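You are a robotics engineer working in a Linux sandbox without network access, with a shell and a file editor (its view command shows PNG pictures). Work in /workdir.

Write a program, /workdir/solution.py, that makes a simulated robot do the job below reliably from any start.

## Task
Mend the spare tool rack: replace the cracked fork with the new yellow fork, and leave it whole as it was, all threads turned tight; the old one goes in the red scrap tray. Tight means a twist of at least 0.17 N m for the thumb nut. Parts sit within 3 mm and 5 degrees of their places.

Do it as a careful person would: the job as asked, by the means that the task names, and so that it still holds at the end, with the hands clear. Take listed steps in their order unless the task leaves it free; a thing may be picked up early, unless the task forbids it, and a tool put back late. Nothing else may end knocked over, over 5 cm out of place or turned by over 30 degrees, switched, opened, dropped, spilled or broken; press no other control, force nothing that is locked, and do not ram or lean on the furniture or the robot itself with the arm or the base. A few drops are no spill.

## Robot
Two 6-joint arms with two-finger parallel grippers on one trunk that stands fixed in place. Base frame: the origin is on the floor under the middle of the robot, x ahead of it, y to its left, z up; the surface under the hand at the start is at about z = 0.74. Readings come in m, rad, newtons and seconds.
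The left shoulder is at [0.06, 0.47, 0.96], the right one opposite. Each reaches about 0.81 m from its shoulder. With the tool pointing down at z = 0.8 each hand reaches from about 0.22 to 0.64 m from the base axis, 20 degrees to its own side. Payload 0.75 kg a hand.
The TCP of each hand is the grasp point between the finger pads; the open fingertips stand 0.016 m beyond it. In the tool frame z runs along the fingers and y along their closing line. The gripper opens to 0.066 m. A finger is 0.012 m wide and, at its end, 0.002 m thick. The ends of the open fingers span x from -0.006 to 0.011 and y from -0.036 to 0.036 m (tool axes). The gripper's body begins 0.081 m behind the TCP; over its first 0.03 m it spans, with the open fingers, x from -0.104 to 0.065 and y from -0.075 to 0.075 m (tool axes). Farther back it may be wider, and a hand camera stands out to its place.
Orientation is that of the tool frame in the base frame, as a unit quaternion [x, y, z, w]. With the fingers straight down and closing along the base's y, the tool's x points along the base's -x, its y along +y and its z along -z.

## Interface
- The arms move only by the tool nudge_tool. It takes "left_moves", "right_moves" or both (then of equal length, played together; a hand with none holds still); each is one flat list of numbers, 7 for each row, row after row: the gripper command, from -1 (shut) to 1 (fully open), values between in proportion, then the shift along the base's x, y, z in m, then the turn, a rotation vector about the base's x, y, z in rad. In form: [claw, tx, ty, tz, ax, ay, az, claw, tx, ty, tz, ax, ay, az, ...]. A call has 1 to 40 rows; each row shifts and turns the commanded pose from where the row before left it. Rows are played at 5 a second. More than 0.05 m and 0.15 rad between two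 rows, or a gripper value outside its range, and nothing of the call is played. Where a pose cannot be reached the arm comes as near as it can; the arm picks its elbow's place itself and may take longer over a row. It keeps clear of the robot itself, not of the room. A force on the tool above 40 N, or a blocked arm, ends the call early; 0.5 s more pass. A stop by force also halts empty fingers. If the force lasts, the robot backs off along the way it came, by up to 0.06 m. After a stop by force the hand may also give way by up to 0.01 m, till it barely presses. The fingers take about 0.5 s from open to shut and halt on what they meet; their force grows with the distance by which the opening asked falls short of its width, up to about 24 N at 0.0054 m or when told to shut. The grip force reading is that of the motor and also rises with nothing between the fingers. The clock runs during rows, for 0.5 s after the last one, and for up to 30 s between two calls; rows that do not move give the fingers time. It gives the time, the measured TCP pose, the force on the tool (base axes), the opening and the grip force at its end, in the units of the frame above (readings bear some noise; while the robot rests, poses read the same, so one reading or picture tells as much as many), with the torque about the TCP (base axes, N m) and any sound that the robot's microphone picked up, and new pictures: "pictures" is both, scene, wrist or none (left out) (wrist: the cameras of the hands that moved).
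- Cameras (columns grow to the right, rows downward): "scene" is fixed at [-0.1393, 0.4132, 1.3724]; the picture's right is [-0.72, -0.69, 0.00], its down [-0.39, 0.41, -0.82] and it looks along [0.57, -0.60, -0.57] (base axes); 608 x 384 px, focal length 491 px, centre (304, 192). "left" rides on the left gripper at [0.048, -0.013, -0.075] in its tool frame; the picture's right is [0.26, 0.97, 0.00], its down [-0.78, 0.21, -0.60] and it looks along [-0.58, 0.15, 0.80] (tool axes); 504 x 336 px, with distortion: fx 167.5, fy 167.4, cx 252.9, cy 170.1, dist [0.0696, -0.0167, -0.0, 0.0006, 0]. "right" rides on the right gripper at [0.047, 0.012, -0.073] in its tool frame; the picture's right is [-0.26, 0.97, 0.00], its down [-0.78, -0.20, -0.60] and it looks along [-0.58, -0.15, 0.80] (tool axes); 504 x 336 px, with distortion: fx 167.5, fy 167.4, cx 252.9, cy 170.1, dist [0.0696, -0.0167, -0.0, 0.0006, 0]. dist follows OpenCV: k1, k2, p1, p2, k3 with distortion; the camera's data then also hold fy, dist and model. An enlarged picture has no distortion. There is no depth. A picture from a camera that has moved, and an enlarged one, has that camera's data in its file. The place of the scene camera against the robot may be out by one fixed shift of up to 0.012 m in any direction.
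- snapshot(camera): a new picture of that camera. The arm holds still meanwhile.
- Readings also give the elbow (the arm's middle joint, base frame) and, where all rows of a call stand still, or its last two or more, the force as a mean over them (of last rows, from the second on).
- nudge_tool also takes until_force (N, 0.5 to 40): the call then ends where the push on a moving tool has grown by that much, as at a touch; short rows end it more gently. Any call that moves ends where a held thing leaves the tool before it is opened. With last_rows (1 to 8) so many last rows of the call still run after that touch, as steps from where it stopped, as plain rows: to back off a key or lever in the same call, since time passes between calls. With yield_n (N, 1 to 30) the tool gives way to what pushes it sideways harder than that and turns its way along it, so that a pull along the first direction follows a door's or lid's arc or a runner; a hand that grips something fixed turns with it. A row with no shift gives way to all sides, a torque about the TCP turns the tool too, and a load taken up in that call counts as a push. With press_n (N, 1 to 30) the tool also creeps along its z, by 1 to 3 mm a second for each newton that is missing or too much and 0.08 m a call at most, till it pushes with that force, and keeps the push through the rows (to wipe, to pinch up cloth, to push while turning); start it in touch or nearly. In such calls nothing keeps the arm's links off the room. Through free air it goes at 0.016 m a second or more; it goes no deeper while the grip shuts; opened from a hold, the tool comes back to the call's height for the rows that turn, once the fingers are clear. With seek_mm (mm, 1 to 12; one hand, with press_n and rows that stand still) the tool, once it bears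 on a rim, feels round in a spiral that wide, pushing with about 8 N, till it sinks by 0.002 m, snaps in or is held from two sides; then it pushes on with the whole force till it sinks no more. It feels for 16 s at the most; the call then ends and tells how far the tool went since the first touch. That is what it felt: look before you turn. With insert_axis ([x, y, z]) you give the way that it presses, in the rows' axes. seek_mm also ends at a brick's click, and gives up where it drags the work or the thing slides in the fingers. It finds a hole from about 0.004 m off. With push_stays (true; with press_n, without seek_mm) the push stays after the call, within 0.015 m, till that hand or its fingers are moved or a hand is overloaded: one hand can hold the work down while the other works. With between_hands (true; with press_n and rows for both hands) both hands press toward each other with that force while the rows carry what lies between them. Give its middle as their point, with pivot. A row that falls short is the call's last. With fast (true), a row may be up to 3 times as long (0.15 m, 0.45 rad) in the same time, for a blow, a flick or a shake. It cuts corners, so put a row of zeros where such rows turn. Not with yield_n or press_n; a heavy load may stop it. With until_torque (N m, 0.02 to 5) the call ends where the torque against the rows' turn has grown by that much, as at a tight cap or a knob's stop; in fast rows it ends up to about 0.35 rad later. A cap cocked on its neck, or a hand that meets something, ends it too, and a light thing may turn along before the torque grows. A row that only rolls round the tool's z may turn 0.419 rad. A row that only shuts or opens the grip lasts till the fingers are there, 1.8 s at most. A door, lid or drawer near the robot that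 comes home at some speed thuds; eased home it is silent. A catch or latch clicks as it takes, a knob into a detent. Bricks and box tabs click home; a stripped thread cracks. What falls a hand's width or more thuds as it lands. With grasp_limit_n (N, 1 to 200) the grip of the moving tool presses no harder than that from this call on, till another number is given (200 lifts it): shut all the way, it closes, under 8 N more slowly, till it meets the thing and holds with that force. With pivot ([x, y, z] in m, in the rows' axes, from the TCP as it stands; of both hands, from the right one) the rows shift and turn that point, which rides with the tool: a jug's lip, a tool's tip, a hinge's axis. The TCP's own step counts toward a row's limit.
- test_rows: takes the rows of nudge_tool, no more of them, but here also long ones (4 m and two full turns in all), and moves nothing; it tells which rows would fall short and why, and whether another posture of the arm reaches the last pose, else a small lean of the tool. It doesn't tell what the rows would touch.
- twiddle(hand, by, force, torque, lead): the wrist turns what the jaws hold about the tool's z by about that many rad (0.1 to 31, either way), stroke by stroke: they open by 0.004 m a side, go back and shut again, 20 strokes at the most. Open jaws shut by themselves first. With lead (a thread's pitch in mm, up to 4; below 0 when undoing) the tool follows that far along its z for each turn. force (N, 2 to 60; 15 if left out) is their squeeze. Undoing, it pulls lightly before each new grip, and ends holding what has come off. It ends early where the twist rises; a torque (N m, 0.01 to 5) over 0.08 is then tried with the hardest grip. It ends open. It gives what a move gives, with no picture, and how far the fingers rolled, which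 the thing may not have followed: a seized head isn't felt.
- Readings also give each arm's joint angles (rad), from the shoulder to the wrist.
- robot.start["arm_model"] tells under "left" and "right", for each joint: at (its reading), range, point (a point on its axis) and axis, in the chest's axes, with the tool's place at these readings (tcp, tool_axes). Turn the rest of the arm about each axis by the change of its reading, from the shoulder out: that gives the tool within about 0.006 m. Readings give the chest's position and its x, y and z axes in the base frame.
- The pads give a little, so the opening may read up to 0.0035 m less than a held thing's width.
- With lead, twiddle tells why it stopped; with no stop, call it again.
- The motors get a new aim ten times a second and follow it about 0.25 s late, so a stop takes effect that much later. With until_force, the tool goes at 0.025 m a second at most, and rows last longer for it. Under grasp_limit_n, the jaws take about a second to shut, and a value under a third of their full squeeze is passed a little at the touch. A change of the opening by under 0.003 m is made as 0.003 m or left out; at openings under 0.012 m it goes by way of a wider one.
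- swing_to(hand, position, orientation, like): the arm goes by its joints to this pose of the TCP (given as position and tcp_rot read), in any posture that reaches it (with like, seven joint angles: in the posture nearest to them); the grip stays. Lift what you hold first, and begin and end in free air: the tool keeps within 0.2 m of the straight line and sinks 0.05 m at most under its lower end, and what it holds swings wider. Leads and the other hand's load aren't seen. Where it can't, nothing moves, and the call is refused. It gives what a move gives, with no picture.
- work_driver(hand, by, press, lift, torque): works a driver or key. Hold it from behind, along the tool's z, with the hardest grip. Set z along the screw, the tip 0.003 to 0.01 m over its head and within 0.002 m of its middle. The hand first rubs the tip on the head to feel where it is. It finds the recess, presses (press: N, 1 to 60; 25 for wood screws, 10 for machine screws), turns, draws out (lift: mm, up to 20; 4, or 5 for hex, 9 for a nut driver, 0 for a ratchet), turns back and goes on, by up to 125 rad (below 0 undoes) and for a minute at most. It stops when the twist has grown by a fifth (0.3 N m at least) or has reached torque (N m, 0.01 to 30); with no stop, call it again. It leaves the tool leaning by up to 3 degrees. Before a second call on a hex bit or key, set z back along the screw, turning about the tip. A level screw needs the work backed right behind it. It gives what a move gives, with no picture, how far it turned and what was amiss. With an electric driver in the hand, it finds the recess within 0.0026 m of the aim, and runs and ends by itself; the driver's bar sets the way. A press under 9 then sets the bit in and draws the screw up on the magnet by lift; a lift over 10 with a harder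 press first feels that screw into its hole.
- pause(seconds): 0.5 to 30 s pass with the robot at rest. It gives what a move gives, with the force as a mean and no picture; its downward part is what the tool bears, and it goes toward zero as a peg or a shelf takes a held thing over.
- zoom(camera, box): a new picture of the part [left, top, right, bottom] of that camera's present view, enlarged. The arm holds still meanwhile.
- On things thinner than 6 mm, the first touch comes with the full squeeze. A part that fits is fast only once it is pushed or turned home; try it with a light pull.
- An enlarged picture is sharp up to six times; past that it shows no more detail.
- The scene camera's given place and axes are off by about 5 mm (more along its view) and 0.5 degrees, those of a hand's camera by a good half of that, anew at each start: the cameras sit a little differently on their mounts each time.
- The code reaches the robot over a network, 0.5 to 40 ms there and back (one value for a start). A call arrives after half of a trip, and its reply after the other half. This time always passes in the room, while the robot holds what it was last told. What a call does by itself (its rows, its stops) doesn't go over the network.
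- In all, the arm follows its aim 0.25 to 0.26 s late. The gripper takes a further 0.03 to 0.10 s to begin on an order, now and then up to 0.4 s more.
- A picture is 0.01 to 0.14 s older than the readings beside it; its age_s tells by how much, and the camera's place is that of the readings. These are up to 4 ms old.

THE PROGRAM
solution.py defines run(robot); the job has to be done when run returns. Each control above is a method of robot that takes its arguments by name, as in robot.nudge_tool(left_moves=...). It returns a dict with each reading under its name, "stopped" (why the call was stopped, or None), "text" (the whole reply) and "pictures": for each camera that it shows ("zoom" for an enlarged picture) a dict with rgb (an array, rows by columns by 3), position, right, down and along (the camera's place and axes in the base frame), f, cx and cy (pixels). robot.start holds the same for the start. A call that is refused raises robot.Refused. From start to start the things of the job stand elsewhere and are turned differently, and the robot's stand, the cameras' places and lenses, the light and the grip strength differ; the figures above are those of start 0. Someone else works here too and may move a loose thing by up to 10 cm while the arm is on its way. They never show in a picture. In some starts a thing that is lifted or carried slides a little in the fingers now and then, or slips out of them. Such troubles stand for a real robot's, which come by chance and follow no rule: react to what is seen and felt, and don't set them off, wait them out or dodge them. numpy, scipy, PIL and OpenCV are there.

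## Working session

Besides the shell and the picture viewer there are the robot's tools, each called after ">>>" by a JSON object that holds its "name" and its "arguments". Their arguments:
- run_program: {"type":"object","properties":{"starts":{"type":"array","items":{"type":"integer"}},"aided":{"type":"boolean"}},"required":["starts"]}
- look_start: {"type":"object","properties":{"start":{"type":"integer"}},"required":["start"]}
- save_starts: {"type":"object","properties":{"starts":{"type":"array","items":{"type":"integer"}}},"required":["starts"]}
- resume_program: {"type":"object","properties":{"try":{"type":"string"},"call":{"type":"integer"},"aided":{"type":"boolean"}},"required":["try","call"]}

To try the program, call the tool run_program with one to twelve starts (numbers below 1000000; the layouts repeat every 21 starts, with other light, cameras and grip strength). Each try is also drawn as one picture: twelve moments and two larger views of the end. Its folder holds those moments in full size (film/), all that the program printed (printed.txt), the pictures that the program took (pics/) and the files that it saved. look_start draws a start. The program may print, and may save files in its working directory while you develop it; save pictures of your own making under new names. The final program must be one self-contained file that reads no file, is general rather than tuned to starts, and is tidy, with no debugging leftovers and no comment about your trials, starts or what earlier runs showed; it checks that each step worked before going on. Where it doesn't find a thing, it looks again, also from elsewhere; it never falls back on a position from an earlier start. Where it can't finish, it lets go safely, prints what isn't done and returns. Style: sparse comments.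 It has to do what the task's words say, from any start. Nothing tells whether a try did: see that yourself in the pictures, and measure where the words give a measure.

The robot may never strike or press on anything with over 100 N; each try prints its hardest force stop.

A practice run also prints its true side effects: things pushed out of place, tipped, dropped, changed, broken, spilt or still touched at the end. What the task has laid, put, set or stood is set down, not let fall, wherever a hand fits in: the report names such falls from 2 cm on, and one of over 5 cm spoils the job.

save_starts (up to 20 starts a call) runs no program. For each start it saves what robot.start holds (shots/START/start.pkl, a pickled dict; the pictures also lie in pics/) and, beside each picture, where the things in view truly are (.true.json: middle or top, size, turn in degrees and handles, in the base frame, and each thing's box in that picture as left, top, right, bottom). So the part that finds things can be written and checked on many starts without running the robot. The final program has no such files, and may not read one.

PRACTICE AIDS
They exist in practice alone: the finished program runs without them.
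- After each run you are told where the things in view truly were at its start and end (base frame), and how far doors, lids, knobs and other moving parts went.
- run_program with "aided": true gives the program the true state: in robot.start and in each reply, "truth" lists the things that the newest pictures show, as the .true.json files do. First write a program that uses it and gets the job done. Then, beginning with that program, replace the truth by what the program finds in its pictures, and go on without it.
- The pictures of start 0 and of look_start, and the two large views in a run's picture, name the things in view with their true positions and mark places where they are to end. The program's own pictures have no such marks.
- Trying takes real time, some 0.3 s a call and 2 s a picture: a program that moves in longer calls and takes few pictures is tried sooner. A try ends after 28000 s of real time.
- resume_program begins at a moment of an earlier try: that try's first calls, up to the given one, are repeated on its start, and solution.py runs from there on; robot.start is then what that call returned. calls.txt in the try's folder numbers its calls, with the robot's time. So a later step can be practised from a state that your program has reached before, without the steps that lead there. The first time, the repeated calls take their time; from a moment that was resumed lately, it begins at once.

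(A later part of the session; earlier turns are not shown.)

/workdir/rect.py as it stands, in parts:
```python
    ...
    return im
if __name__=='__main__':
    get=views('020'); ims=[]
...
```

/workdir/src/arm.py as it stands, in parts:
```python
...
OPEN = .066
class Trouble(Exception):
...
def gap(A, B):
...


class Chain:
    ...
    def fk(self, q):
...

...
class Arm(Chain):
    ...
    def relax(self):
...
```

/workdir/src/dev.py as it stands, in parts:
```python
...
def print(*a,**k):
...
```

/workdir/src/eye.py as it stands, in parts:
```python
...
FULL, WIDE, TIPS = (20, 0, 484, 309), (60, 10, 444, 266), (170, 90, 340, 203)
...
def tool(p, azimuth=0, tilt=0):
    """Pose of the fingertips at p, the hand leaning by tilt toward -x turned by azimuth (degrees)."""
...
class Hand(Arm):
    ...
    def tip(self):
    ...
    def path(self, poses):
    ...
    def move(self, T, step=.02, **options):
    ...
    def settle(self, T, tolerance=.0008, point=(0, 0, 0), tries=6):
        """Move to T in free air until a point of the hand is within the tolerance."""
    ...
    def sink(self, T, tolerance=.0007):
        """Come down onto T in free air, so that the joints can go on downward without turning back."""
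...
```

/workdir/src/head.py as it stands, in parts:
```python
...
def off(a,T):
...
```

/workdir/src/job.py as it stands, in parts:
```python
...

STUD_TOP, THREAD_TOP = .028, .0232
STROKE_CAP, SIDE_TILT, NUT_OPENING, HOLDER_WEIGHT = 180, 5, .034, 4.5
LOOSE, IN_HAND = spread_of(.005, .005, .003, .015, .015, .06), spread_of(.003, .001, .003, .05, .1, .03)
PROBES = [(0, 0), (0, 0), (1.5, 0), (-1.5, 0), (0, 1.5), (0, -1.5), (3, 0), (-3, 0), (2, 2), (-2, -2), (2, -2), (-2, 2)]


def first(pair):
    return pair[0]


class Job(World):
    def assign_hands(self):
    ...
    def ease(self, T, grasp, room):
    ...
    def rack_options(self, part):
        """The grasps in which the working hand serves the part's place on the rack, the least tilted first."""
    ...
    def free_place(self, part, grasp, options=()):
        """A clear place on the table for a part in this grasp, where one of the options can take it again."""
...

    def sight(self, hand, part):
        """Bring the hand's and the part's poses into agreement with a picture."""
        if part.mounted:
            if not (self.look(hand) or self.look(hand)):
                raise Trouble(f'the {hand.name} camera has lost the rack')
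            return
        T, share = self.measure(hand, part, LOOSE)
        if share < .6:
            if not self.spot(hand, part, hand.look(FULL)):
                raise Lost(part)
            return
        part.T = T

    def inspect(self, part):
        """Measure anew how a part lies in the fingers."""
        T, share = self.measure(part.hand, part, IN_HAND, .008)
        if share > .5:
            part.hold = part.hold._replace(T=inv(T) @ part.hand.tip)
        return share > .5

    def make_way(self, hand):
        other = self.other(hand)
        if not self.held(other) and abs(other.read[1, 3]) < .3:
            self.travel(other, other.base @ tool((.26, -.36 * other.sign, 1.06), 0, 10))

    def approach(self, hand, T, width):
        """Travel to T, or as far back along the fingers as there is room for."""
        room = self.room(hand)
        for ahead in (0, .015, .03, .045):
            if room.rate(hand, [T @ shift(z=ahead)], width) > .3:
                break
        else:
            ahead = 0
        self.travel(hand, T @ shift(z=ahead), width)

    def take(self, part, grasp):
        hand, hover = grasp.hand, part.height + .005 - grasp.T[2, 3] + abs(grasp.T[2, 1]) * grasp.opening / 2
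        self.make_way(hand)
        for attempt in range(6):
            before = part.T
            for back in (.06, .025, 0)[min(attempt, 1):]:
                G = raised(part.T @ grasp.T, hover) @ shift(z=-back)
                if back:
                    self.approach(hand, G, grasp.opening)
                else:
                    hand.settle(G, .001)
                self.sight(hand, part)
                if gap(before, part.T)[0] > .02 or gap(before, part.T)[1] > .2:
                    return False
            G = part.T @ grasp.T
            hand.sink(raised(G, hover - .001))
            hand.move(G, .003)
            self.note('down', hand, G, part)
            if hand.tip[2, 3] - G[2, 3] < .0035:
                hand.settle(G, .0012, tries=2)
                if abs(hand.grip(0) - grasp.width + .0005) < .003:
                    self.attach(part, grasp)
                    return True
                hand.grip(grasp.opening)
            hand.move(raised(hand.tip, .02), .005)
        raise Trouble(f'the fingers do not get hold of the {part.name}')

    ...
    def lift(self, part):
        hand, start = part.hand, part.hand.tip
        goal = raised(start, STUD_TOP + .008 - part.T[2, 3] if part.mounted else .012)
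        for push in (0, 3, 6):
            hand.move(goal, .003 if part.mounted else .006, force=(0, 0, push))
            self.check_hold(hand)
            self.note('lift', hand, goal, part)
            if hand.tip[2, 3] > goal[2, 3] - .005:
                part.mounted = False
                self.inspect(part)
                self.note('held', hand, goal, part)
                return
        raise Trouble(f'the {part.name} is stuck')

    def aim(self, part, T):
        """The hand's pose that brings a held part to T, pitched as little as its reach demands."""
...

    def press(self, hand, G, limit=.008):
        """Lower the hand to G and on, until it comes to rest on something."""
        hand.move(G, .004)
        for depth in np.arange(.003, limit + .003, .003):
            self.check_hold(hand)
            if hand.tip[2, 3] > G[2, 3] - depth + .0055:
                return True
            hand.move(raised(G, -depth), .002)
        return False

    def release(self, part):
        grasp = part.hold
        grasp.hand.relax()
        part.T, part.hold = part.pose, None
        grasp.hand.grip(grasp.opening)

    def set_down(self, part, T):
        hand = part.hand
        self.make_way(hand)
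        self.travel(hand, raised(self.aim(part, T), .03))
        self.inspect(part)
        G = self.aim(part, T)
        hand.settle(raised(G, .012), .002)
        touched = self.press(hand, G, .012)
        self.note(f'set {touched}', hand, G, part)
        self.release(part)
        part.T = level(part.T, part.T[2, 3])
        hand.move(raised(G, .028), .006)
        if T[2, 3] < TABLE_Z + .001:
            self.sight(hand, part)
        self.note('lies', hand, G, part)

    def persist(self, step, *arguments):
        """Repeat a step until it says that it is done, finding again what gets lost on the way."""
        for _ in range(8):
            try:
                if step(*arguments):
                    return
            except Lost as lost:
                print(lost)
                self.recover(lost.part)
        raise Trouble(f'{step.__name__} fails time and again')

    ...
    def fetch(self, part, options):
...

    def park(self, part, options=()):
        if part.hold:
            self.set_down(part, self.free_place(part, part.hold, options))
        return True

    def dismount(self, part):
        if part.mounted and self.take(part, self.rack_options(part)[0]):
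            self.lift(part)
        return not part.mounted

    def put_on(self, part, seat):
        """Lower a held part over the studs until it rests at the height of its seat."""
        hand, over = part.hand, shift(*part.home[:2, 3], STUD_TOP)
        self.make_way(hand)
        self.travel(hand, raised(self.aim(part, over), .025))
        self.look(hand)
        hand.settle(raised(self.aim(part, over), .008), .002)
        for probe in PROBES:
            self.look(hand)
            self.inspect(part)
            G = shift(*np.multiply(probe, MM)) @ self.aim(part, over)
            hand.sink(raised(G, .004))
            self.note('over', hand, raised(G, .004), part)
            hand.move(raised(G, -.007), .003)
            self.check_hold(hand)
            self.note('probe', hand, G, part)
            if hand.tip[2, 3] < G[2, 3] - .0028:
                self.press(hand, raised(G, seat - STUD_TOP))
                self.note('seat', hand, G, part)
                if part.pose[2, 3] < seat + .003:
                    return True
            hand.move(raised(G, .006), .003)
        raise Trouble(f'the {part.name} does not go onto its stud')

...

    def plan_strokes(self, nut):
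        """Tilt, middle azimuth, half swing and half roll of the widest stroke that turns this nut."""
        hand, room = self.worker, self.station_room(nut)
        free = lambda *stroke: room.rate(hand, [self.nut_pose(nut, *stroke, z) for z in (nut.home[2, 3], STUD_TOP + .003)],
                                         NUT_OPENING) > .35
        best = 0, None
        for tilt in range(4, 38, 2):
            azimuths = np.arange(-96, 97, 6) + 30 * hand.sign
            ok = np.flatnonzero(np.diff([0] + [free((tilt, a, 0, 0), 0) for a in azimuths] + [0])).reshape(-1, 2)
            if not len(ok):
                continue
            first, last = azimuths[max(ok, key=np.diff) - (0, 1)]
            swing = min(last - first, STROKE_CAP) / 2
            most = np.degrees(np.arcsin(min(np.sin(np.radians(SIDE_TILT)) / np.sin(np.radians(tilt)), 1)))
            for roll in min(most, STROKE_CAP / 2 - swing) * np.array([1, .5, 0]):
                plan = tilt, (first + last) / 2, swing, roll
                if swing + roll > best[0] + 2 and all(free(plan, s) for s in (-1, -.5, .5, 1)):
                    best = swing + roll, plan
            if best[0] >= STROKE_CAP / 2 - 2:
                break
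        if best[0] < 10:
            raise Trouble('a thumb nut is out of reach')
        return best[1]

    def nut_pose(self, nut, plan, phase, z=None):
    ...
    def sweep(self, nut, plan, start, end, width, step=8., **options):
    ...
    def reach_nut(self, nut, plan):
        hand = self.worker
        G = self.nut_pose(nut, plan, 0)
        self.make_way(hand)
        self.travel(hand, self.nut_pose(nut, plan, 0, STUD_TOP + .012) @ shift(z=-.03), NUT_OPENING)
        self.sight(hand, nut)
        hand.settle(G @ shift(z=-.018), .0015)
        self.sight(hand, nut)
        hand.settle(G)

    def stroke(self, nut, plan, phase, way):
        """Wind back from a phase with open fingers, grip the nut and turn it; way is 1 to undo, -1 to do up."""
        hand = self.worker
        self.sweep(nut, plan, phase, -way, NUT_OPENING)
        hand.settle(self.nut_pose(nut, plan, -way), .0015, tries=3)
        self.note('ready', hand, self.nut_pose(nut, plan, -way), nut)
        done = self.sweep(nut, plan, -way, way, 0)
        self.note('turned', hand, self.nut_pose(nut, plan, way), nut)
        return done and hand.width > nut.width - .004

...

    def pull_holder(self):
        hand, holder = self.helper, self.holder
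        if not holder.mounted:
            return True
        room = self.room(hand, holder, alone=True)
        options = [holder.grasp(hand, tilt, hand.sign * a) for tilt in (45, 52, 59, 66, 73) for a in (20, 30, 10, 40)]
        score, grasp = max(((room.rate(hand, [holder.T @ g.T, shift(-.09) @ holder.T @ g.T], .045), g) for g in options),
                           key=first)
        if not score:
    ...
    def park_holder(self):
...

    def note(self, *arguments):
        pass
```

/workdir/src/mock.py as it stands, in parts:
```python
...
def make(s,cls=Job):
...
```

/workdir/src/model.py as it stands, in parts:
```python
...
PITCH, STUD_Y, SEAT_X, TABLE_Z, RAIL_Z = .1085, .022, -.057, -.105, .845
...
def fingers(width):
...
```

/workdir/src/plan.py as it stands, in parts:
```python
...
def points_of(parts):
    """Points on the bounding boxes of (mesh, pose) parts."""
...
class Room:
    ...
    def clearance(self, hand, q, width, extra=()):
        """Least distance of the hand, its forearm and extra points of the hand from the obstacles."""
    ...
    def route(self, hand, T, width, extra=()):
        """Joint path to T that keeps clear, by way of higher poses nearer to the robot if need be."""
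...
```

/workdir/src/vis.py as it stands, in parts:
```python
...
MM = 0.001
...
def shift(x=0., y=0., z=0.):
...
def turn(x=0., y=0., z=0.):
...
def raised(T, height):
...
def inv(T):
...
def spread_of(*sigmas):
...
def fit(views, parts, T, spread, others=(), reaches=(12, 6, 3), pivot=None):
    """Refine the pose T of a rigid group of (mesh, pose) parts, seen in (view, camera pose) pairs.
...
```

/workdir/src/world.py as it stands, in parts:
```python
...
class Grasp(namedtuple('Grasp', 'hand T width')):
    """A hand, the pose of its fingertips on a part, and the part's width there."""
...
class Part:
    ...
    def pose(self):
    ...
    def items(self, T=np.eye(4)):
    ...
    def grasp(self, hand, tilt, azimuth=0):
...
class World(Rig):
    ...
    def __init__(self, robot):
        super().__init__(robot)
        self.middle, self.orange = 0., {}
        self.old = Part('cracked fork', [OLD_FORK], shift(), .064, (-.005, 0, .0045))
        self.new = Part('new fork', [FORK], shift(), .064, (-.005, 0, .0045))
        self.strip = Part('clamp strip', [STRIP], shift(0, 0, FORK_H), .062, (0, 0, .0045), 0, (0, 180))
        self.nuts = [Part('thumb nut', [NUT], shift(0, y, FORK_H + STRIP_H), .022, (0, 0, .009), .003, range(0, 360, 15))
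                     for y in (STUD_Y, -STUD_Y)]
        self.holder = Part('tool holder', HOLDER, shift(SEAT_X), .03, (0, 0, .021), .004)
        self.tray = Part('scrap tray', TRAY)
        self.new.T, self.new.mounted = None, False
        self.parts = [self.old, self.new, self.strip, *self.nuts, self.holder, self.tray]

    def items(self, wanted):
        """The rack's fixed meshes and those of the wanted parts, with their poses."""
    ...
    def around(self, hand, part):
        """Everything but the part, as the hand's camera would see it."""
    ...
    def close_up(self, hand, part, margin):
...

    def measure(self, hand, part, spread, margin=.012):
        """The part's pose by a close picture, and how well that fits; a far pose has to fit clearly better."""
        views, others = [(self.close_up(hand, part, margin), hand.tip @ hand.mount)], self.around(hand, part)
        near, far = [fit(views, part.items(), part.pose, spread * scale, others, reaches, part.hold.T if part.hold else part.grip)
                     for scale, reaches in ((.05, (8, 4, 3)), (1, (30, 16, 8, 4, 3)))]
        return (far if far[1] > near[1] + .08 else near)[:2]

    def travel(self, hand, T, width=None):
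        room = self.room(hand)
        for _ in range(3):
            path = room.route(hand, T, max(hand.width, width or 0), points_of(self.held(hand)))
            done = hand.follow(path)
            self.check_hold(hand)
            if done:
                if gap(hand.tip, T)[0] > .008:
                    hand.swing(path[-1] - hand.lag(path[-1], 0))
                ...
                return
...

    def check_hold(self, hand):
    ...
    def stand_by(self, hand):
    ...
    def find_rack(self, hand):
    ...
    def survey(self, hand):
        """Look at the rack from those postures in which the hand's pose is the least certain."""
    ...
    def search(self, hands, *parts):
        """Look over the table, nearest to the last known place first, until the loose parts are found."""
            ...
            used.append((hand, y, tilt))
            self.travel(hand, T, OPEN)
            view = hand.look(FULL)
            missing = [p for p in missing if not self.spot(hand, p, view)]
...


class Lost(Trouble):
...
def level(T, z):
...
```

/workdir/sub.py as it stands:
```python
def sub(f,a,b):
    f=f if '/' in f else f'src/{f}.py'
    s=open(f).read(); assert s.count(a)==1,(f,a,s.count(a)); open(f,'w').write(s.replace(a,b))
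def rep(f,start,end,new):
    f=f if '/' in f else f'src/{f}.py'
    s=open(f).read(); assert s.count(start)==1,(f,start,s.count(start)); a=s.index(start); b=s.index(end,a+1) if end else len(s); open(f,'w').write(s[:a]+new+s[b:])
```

```bash
cd /workdir
python3 - <<'E'
from sub import *
rep('world','    def measure(self','    def travel(','''    def measure(self, hand, part, spread, margin=.012, firm=False):
        """The part's pose by a close picture, and how well that fits; a farther pose has to fit clearly better."""
        views, others = [(self.close_up(hand, part, margin), hand.tip @ hand.mount)], self.around(hand, part)
        pivot, best = part.hold.T if part.hold else part.grip, (None, -1)
        for scale, reaches in [(1e-6, (4,))] * firm + [(.05, (8, 4, 3)), (1, (30, 16, 8, 4, 3))]:
            found = fit(views, part.items(), part.pose, spread * scale, others, reaches, pivot)[:2]
            best = found if found[1] > best[1] + .08 else best
        return best

''')
sub('world',"self.travel(hand, T, OPEN)\n            view","self.travel(hand, T, None if self.held(hand) else OPEN)\n            view")
sub('world',".022, (0, 0, .009), .003,",".022, (0, 0, .0085), .003,")
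sub('job','''    def inspect(self, part):
        """Measure anew how a part lies in the fingers."""
        T, share = self.measure(part.hand, part, IN_HAND, .008)
''','''    def inspect(self, part, firm=True):
        """Measure anew how a part lies in the fingers."""
        T, share = self.measure(part.hand, part, IN_HAND, .008, firm)
''')
sub('job','''                part.mounted = False
                self.inspect(part)
''','''                self.inspect(part, part.mounted)
                part.mounted = False
''')
rep('job','    def press(self','    def release(','''    def lower(self, hand, G, depth):
        """Let the hand down from G by up to depth; True if it comes to rest on something."""
        for drop in np.arange(.004, depth + .008, .004):
            before = hand.tip[2, 3]
            hand.move(raised(G, -drop), .004)
            self.check_hold(hand)
            if hand.tip[2, 3] > max(G[2, 3] - drop + .004, before - .0015):
                return True
        return False

''')
rep('job','    def set_down(self','    def persist(','''    def set_down(self, part, T):
        """Put a held part down at T; False if something is in the way."""
        hand, clear = part.hand, .03 if T[2, 3] < TABLE_Z + .001 else .045
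        self.make_way(hand)
        self.travel(hand, raised(self.aim(part, T), clear))
        self.inspect(part, False)
        G = self.aim(part, T)
        hand.settle(raised(G, clear - .018), .002)
        touched = self.lower(hand, raised(G, clear - .018), clear)
        self.note(f'set {touched}', hand, G, part)
        if hand.tip[2, 3] > G[2, 3] + .007:
            hand.move(raised(G, clear), .006)
            return False
        self.release(part)
        part.T = level(part.T, T[2, 3])
        hand.move(raised(G, clear), .006)
        self.sight(hand, part)
        self.note('lies', hand, G, part)
        return True

''')
rep('job','    def park(self','    def dismount(','''    def park(self, part, options=()):
        if part.hold and not self.set_down(part, self.free_place(part, part.hold, options)):
            self.take_stock(part.hand)
        return not part.hold

    def take_stock(self, hand):
        """Find again all that lies on the table."""
        for part in self.parts:
            if not (part.mounted or part.hold):
                self.search([hand] + [h for h in self.hands if h is not hand and not self.held(h)], part)

''')
rep('job','    def put_on(self','    def plan_strokes','''    def put_on(self, part, seat, yaw=0.):
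        """Lower a held part over the studs until it rests at the height of its seat."""
        hand, over, misses = part.hand, shift(*part.home[:2, 3], STUD_TOP + .004) @ turn(z=yaw), 0
        self.make_way(hand)
        if gap(hand.tip, self.aim(part, over))[0] > .02:
            self.travel(hand, raised(self.aim(part, over), .02))
            self.look(hand)
        hand.settle(raised(self.aim(part, over), .005), .002)
        for _ in range(20):
            self.sight_rack(hand)
            self.inspect(part)
            G = shift(*np.multiply(PROBES[misses % len(PROBES)], MM)) @ self.aim(part, over)
            hand.sink(G)
            self.note('over', hand, G, part)
            self.lower(hand, G, over[2, 3] - seat + .004)
            self.note('probe', hand, G, part)
            if part.pose[2, 3] < min(seat + .0035, (seat + STUD_TOP) / 2):
                return
            misses += np.linalg.norm((hand.tip - G)[:2, 3]) < .001
            hand.move(raised(G, .005), .003)
        raise Trouble(f'the {part.name} does not go onto the studs')

    def mount(self, part):
        if not self.fetch(part, self.rack_options(part)):
            return False
        hand = part.hand
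        self.put_on(part, part.home[2, 3], np.pi * (abs(azimuth_of(part.hold.T)) > np.pi / 2))
        self.release(part)
        part.T, part.mounted = part.home, True
        hand.move(raised(hand.tip, STUD_TOP + .008 - hand.tip[2, 3]), .004)
        self.sight_rack(hand)
        T, share = self.measure(hand, part, LOOSE, firm=True)
        self.note('lies', hand, hand.tip, part)
        if share < .4 or gap(T, part.home)[0] > .006:
            raise Lost(part)
        return True

''')
sub('job','''        if part.mounted:
            if not (self.look(hand) or self.look(hand)):
                raise Trouble(f'the {hand.name} camera has lost the rack')
            return
''','''        if part.mounted:
            return self.sight_rack(hand)
''')
sub('job','''    def sight(self, hand, part):''','''    def sight_rack(self, hand):
        if not (self.look(hand) or self.look(hand, .4)):
            raise Trouble(f'the {hand.name} camera has lost the rack')

    def sight(self, hand, part):''')
sub('job','''def first(pair):''','''def azimuth_of(T):
    return np.arctan2(-T[0, 1], T[1, 1])


def first(pair):''')
sub('job','''        hand.settle(G @ shift(z=-.018), .0015)
        self.sight(hand, nut)
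        hand.settle(G)
''','''        hand.settle(self.nut_pose(nut, plan, 0) @ shift(z=-.018), .0015)
        self.sight(hand, nut)
        T, share = self.measure(hand, nut, ON_STUD, firm=True)
        if share < .4:
            raise Lost(nut)
        nut.T = shift(*nut.home[:2, 3], np.clip(T[2, 3], nut.home[2, 3], THREAD_TOP))
        hand.settle(self.nut_pose(nut, plan, 0))

    def leave_nut(self):
        hand = self.worker
        hand.relax()
        hand.grip(NUT_OPENING)
        hand.move(raised(hand.tip, .025), .006)
''')
sub('job','''        G = self.nut_pose(nut, plan, 0)
        self.make_way(hand)
''','''        self.make_way(hand)
''')
sub('job','PROBES = [','ON_STUD = spread_of(.0003, .0003, .003, .002, .002, .002)\nPROBES = [')
rep('job','    def stroke(self','    def pull_holder','''    def wind_back(self, nut, plan, start, end):
        self.sweep(nut, plan, start, end, NUT_OPENING, 12.)
        self.worker.settle(self.nut_pose(nut, plan, end), .0015, tries=3)
        self.note('ready', self.worker, self.nut_pose(nut, plan, end), nut)

    def turn_nut(self, nut, plan, start, end):
        """Turn the nut with shut fingers; False if the hand is stopped or loses it."""
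        done = self.sweep(nut, plan, start, end, 0)
        rise = (end - start) * (plan[2] + plan[3]) / 360 * LEAD
        nut.T = shift(*nut.home[:2, 3], np.clip(nut.T[2, 3] + rise, nut.home[2, 3], THREAD_TOP))
        self.note('turned', self.worker, self.nut_pose(nut, plan, end), nut)
        return done and self.worker.width > nut.width - .004

    def comes_off(self, nut):
        hand, start = self.worker, self.worker.tip
        for height in (.005, .008):
            hand.move(raised(start, height), .005)
            self.note('pulled', hand, start, nut)
            if hand.tip[2, 3] > start[2, 3] + .003:
                return hand.width > nut.width - .004
        hand.relax()
        return False

    def unscrew(self, nut):
        if not nut.mounted:
            return True
        hand, plan = self.worker, self.plan_strokes(nut)
        self.note(f'plan {plan}', hand, hand.tip, nut)
        self.reach_nut(nut, plan)
        phase, spare = 0, .4
        while spare > 0:
            self.wind_back(nut, plan, phase, -1)
            if not self.turn_nut(nut, plan, -1, 1):
                break
            phase, spare = 1, spare - (nut.T[2, 3] >= THREAD_TOP) * (plan[2] + plan[3]) / 180
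        else:
            held = Grasp(hand, inv(nut.T) @ hand.tip, nut.width)
            if self.comes_off(nut):
                nut.hold = held
                self.lift(nut)
                return True
        self.leave_nut()
        return False

    def start_nut(self, nut):
        if not self.fetch(nut, self.rack_options(nut)):
            return False
        tilt, azimuth, swing, _ = self.plan_strokes(nut)
        phase, plan = min(1, 30 / swing), (tilt, azimuth, swing, 0)
        self.put_on(nut, THREAD_TOP, np.radians(azimuth + phase * swing) - azimuth_of(nut.hold.T))
        nut.T = shift(*nut.home[:2, 3], THREAD_TOP - .002)
        self.turn_nut(nut, plan, phase, -1)
        self.check_hold(self.worker)
        if self.comes_off(nut):
            return False
        nut.T, nut.hold, nut.mounted = shift(*nut.home[:2, 3], THREAD_TOP), None, True
        self.leave_nut()
        return True

    def twist_nut(self, nut, plan):
        """One stroke in short steps, cut short once the nut is tight or the fingers slip; gives the hardest twist and the phase."""
        hand, twists = self.worker, []
        phases = np.linspace(1, -1, int((plan[2] + plan[3]) / 4) + 2)
        for start, end in zip(phases, phases[1:]):
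            holds = self.turn_nut(nut, plan, start, end)
            twists.append(hand.torque @ hand.read[:3, 2] / hand.read[2, 2])
            self.note(f'twist {twists[-1]:.2f}', hand, self.nut_pose(nut, plan, end), nut)
            drift = np.linalg.norm((hand.tip - self.nut_pose(nut, plan, end))[:2, 3])
            if not holds or drift > .005 or max(twists[:-3] + [0]) > SNUG or max(twists) > max(TIGHT, twists[-1] + .03):
                break
        hand.relax()
        return max(twists), end

    def tighten(self, nut):
        plan, phase, turns, firm = self.plan_strokes(nut), 0, 0., 0
        self.reach_nut(nut, plan)
        while turns < 9:
            self.wind_back(nut, plan, phase, 1)
            turns += (plan[2] + plan[3]) / 180
            if nut.T[2, 3] > nut.home[2, 3] + .0003 + (plan[2] + plan[3]) / 180 * LEAD:
                phase = -1
                if not self.turn_nut(nut, plan, 1, -1):
                    break
                continue
            twist, phase = self.twist_nut(nut, plan)
            self.note('true', self.worker, self.worker.tip, nut)
            firm += twist > TIGHT
            turns += twist > SNUG
            if firm >= 2:
                break
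        self.leave_nut()
        return firm >= 2

''')
sub('job','STUD_TOP, THREAD_TOP = .028, .0232','STUD_TOP, THREAD_TOP, LEAD, SNUG, TIGHT = .028, .0232, .001, .18, .26')
sub('job','''    def note(self, *arguments):''','''    def return_holder(self):
        hand, holder = self.helper, self.holder
        self.make_way(hand)
        at = lambda x, z=0.: self.new.T @ shift(x, 0, .001 + z) @ holder.hold.T
        self.travel(hand, at(-.14))
        self.sight_rack(hand)
        self.inspect(holder, False)
        self.note('true', hand, at(-.14), holder)
        for z in np.array([0, 0, 0, 1, -1, 0, 1, -1, 2, -2, 3, -3]) * MM:
            hand.settle(at(-.118, z), .002)
            self.sight_rack(hand)
            self.inspect(holder)
            hand.settle(at(-.107, z), .0006)
            self.note('true before', hand, at(-.107, z), holder)
            for x, force in ((-.1, 0), (-.092, 0), (-.084, 2), (-.07, 5), (-.055, 7), (-.055, 10)):
                hand.move(at(x, z), .004, force=force * hand.base[:3, :3].T @ (1, 0, 0))
                self.check_hold(hand)
                self.note(f'true {x}', hand, at(x, z), holder)
                if holder.pose[0, 3] < x - .012:
                    break
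            if holder.pose[0, 3] > SEAT_X - .0025:
                hand.load = 0.
                self.release(holder)
                holder.T, holder.mounted = holder.home, True
                hand.grip(.05)
                hand.move(hand.tip @ shift(z=-.06), .008)
                self.note('true back', hand, hand.tip, holder)
                return True
            hand.move(at(-.118, z), .004)
        raise Trouble('the tool holder does not go into the new fork')

    def tray_places(self):
        middle = shift(-points_of(self.old.items())[:, 0].mean())
        return [self.tray.T @ shift(z=.002) @ turn(z=np.radians(a)) @ middle for a in (0, 180, 10, -10, 170, 190)]

    def tray_place(self, grasp):
        room = self.room(grasp.hand, self.old, alone=True)
        return max(((self.ease(T, grasp, room), T) for T in self.tray_places()), key=first)

    def tray_options(self):
        grasps = [self.old.grasp(hand, 0)._replace(T=T @ tool((0, 0, 0), a, tilt), width=width) for hand in self.hands
                  for T, width in ARM_GRIPS + [(self.old.grip, self.old.width)] for a in (0, 180) for tilt in (12, 0, 24, -15, 36)]
        return [g for g in grasps if self.tray_place(g)[0] > .6]

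    def discard(self):
        old, tray = self.old, self.tray
        if not old.hold and not self.fetch(old, self.tray_options()):
            return False
        hand, before = old.hand, tray.T
        score, T = self.tray_place(old.hold)
        if not score:
            self.park(old, self.tray_options())
            return False
        self.make_way(hand)
        self.travel(hand, raised(self.aim(old, T), .07))
        if not self.spot(hand, tray, hand.look(FULL)):
            raise Lost(tray)
        return gap(before, tray.T)[0] < .01 and self.set_down(old, self.tray_place(old.hold)[1])

    def prepare(self):
        for hand in self.hands:
            self.stand_by(hand)
        for hand in self.hands:
            self.find_rack(hand)
            self.survey(hand)
            self.withdraw(hand)
        self.assign_hands()
        self.search([self.worker, self.helper], self.new, self.tray)
        return True

    def mend(self):
        self.prepare()
        self.persist(self.stage, self.new, self.rack_options(self.new))
        self.persist(self.pull_holder)
        self.park_holder()
        for nut in self.nuts:
            self.persist(self.unscrew, nut)
            self.persist(self.park, nut, self.rack_options(nut))
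        self.persist(self.dismount, self.strip)
        self.persist(self.park, self.strip, self.rack_options(self.strip))
        self.persist(self.dismount, self.old)
        self.persist(self.park, self.old, self.tray_options())
        self.persist(self.mount, self.new)
        self.persist(self.mount, self.strip)
        for nut in self.nuts:
            self.persist(self.start_nut, nut)
            self.persist(self.tighten, nut)
        self.persist(self.return_holder)
        self.persist(self.discard)
        for hand in self.hands:
            self.withdraw(hand)

    def note(self, *arguments):''')
sub('job','ON_STUD = ','ARM_GRIPS = [(shift(-.054, y, .005), .013) for y in (-.0255, .0255)]\nON_STUD = ')
rep('job','    def make_way(self','    def approach(','''    def withdraw(self, hand):
        self.travel(hand, hand.base @ tool((.26, -.36 * hand.sign, 1.06), 0, 10))

    def make_way(self, hand):
        other = self.other(hand)
        if not self.held(other) and gap(other.read, tool((.26, -.36 * other.sign, 1.06)))[0] > .08:
            self.withdraw(other)

''')
E
cat > src/sim.py <<'E'
"""Kinematic dry run of the whole plan."""
from mock import *
import job, traceback
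class Dry(Job):
    verbose=False
    def setup(w):
        w.worst=(1,None); w.moves=0; w.log=[]
        for h in w.hands:
            def follow(path,width=None,h=h,**k):
                h.q=path[-1].copy(); h.cmd=h.q.copy(); h.read=h.fk(h.q); w.moves+=1
                if width is not None: h.grip(width)
                return True
            def grip(width,h=h,**k):
                h.width=width if width>0 else w.expect; return h.width
            h.follow,h.grip,h.relax,h.swing=follow,grip,lambda:None,lambda q,h=h:h.follow([q])
            h.look=lambda *a:None; h.width=OPEN
    def travel(w,hand,T,width=None):
        room=w.room(hand); ex=points_of(w.held(hand)); wd=max(hand.width,width or 0); path=room.route(hand,T,wd,ex)
        c=min(room.clearance(hand,q,wd,ex) for q in path)
        if c<w.worst[0]: w.worst=c,w.step
        hand.follow(path,width=width)
    def look(w,*a): return True
    def measure(w,hand,part,*a,**k): return part.pose,1.
    def spot(w,*a): return True
    def prepare(w): return True
    def take(w,part,grasp): w.expect=grasp.width; w.log.append(f'{grasp.hand.name[0]}:{part.name.split()[0]}'); return super().take(part,grasp)
    def lower(w,hand,G,depth):
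        p=[p for p in w.parts if p.hand is hand][0]; z=w.floor
        hand.move(raised(hand.tip,z-p.pose[2,3])); return True
    def set_down(w,part,T): w.floor=T[2,3]; w.log.append('(%d,%d)'%tuple(T[:2,3]*1000)); return super().set_down(part,T)
    def put_on(w,part,seat,yaw=0.): w.floor=seat; return super().put_on(part,seat,yaw)
    def reach_nut(w,nut,plan): w.expect=.02; w.off=True; return super().reach_nut(nut,plan)
    def start_nut(w,nut): w.off=False; return super().start_nut(nut)
    def comes_off(w,nut): return w.off
    def twist_nut(w,nut,plan): return .3,1
    def pull_holder(w): w.expect=.03; return super().pull_holder()
    def persist(w,step,*a):
        w.step=step.__name__+' '+' '.join(getattr(x,'name','') for x in a[:1]); t=time.process_time(); super().persist(step,*a)
        if w.verbose: print(w.step,'%.1f'%(time.process_time()-t),w.log[-2:])
def dry(s,change=None):
    w=make(s,Dry); w.setup(); t=time.process_time()
    if w.new.T is None: w.new.T=shift(-.15,.2,TABLE_Z)
    if change: change(w)
    try: w.mend(); res='ok'
    except Trouble as e: res=f'FAIL in {w.step}: {e}'+(traceback.format_exc() if Dry.verbose else '')
    print(s,w.worker.name,res,'cpu %.0f'%(time.process_time()-t),'worst %.1f %s'%(w.worst[0]*1000,w.worst[1]),' '.join(w.log),flush=True)
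if __name__=='__main__':
    Dry.verbose=len(sys.argv)==2
    for s in sys.argv[1:]: dry(int(s))
E
python3 src/sim.py 1
```

```text
stage new fork 0.0 []
pull_holder  0.2 []
unscrew thumb nut 1.0 []
park thumb nut 1.0 ['(-185,79)']
unscrew thumb nut 1.2 ['(-185,79)']
park thumb nut 7.7 ['(-185,79)', '(-185,139)']
dismount clamp strip 0.3 ['(-185,139)', 'l:clamp']
park clamp strip 0.6 ['l:clamp', '(-145,39)']
dismount cracked fork 0.3 ['(-145,39)', 'l:cracked']
park cracked fork 0.8 ['l:cracked', '(-127,-60)']
mount new fork 1.1 ['(-127,-60)', 'l:new']
mount clamp strip 0.5 ['l:new', 'l:clamp']
start_nut thumb nut 4.7 ['l:clamp', 'l:thumb']
tighten thumb nut 0.8 ['l:clamp', 'l:thumb']
start_nut thumb nut 4.6 ['l:thumb', 'l:thumb']
tighten thumb nut 0.6 ['l:thumb', 'l:thumb']
return_holder  0.9 ['l:thumb', 'l:thumb']
discard  1.2 ['r:cracked', '(-59,-283)']
1 left ok cpu 38 worst 9.1 park cracked fork (-185,79) (-185,139) l:clamp (-145,39) l:cracked (-127,-60) l:new l:clamp l:thumb l:thumb r:cracked (-59,-283)
```

```bash
cd /workdir && export OMP_NUM_THREADS=1 OPENBLAS_NUM_THREADS=1; (python3 src/sim.py 7 0 5 6 16 15 17 3 4 2 > /tmp/d1.txt 2>&1 &  python3 src/sim.py 18 9 13 8 19 20 10 11 12 14 > /tmp/d2.txt 2>&1; wait); cat /tmp/d1.txt /tmp/d2.txt | cut -c1-260
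```

```text
Still running in the background as job /tmp/bash_jobs.1000/755fe072e908 (pid 4286).
```

```bash
cat /tmp/d1.txt /tmp/d2.txt | cut -c1-260
```

```text
7 right FAIL in park cracked fork: there is no free place for the cracked fork cpu 47 worst 15.9 pull_holder  l:new (-193,24) (-185,-80) (-145,-120) r:clamp (-185,-160) r:cracked
0 right FAIL in park cracked fork: there is no free place for the cracked fork cpu 70 worst 10.5 stage new fork l:new (-126,-112) (-205,-140) (-165,-180) r:clamp (-205,39) r:cracked
5 left FAIL in start_nut thumb nut: a pose is out of reach cpu 87 worst 11.7 park thumb nut (-185,79) (-185,139) l:clamp (-145,179) l:cracked (-76,235) l:new l:clamp l:thumb l:thumb
6 right FAIL in park cracked fork: there is no free way cpu 26 worst 15.7 dismount clamp strip l:new (-171,-36) (-185,-100) (-185,-160) r:clamp (-105,-180) r:cracked (-202,139)
16 left FAIL in park clamp strip: there is no free place for the clamp strip cpu 323 worst 4.8 stage new fork l:new (-178,-76) (-185,-140) (-145,-180) l:clamp
15 left FAIL in stage new fork: there is no free way cpu 8 worst 16.8 stage new fork l:new (-178,176)
17 right ok cpu 114 worst 11.3 park thumb nut l:new (-136,-64) (-165,-140) (-205,-100) r:clamp (-125,-180) r:cracked (-202,99) r:new r:clamp r:thumb r:thumb r:cracked (-60,-289)
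3 right ok cpu 126 worst 10.0 mount new fork (-145,-80) (-205,-80) r:clamp (-165,-20) r:cracked (-127,-160) r:new r:clamp r:thumb r:thumb r:cracked (-134,-283)
4 right FAIL in park cracked fork: there is no free place for the cracked fork cpu 66 worst 11.3 park thumb nut l:new (-126,-112) (-205,-140) (-165,-180) r:clamp (-205,39) r:cracked
2 left ok cpu 36 worst 9.1 park cracked fork (-185,79) (-185,139) l:clamp (-145,39) l:cracked (-127,-60) l:new l:clamp l:thumb l:thumb r:cracked (-59,-283)
18 right ok cpu 95 worst 9.8 stage new fork l:new (-193,-104) r:new (-178,-116) (-105,-60) (-125,0) r:clamp (-185,-180) r:cracked (-178,116) r:new r:clamp r:thumb r:thumb r:cracked (-59,-283)
9 right ok cpu 70 worst 11.5 start_nut thumb nut l:new (-129,-92) (-185,-160) (-185,0) r:clamp (-125,0) r:cracked (-178,156) r:new r:clamp r:thumb r:thumb r:cracked (-59,-283)
13 right ok cpu 69 worst 11.5 start_nut thumb nut l:new (-127,-60) (-185,-140) (-125,-160) r:clamp (-185,19) r:cracked (-178,156) r:new r:clamp r:thumb r:thumb r:cracked (-59,-283)
8 right ok cpu 28 worst 13.3 park clamp strip (-185,-140) (-185,19) r:clamp (-125,-180) r:cracked (-202,99) r:new r:clamp r:thumb r:thumb r:cracked (-60,-289)
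19 left ok cpu 91 worst 9.5 mount new fork (-185,79) (-145,39) l:clamp (-185,139) l:cracked (-127,-40) l:new l:clamp l:thumb l:thumb r:cracked (-59,-283)
20 left ok cpu 100 worst 11.3 park thumb nut l:new (-127,79) (-185,159) (-185,0) l:clamp (-125,179) l:cracked (-202,-80) l:new l:clamp l:thumb l:thumb r:cracked (-59,-283)
10 left ok cpu 33 worst 12.1 park cracked fork (-185,79) (-185,139) l:clamp (-145,179) l:cracked (-127,-160) l:new l:clamp l:thumb l:thumb r:cracked (-59,-283)
11 right ok cpu 148 worst 8.2 park cracked fork l:new (-193,-44) (-145,-100) (-205,-120) r:clamp (-145,-160) r:cracked (-136,124) r:new r:clamp r:thumb r:thumb r:cracked (-133,-276)
12 right ok cpu 134 worst 8.2 park cracked fork l:new (-193,-44) (-145,-100) (-205,-120) r:clamp (-145,-160) r:cracked (-136,124) r:new r:clamp r:thumb r:thumb r:cracked (-133,-276)
14 left FAIL in stage new fork: there is no free way cpu 6 worst 23.3 stage new fork l:new (-180,7)
```

```bash
cd /workdir; ls; wc -l src/*.py
```

```text
build.py
mk.sh
mont.py
ov.py
pic.py
pics
rect.py
res.py
runs
shots
solution.py
src
start0
sub.py
truths.txt
  139 src/arm.py
   26 src/dbg.py
   27 src/dev.py
  132 src/eye.py
   55 src/find.py
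   47 src/head.py
  598 src/job.py
   30 src/kin.py
   25 src/mock.py
   60 src/model.py
   10 src/ovl.py
   99 src/plan.py
   49 src/sim.py
  274 src/vis.py
  219 src/world.py
 1790 total
```

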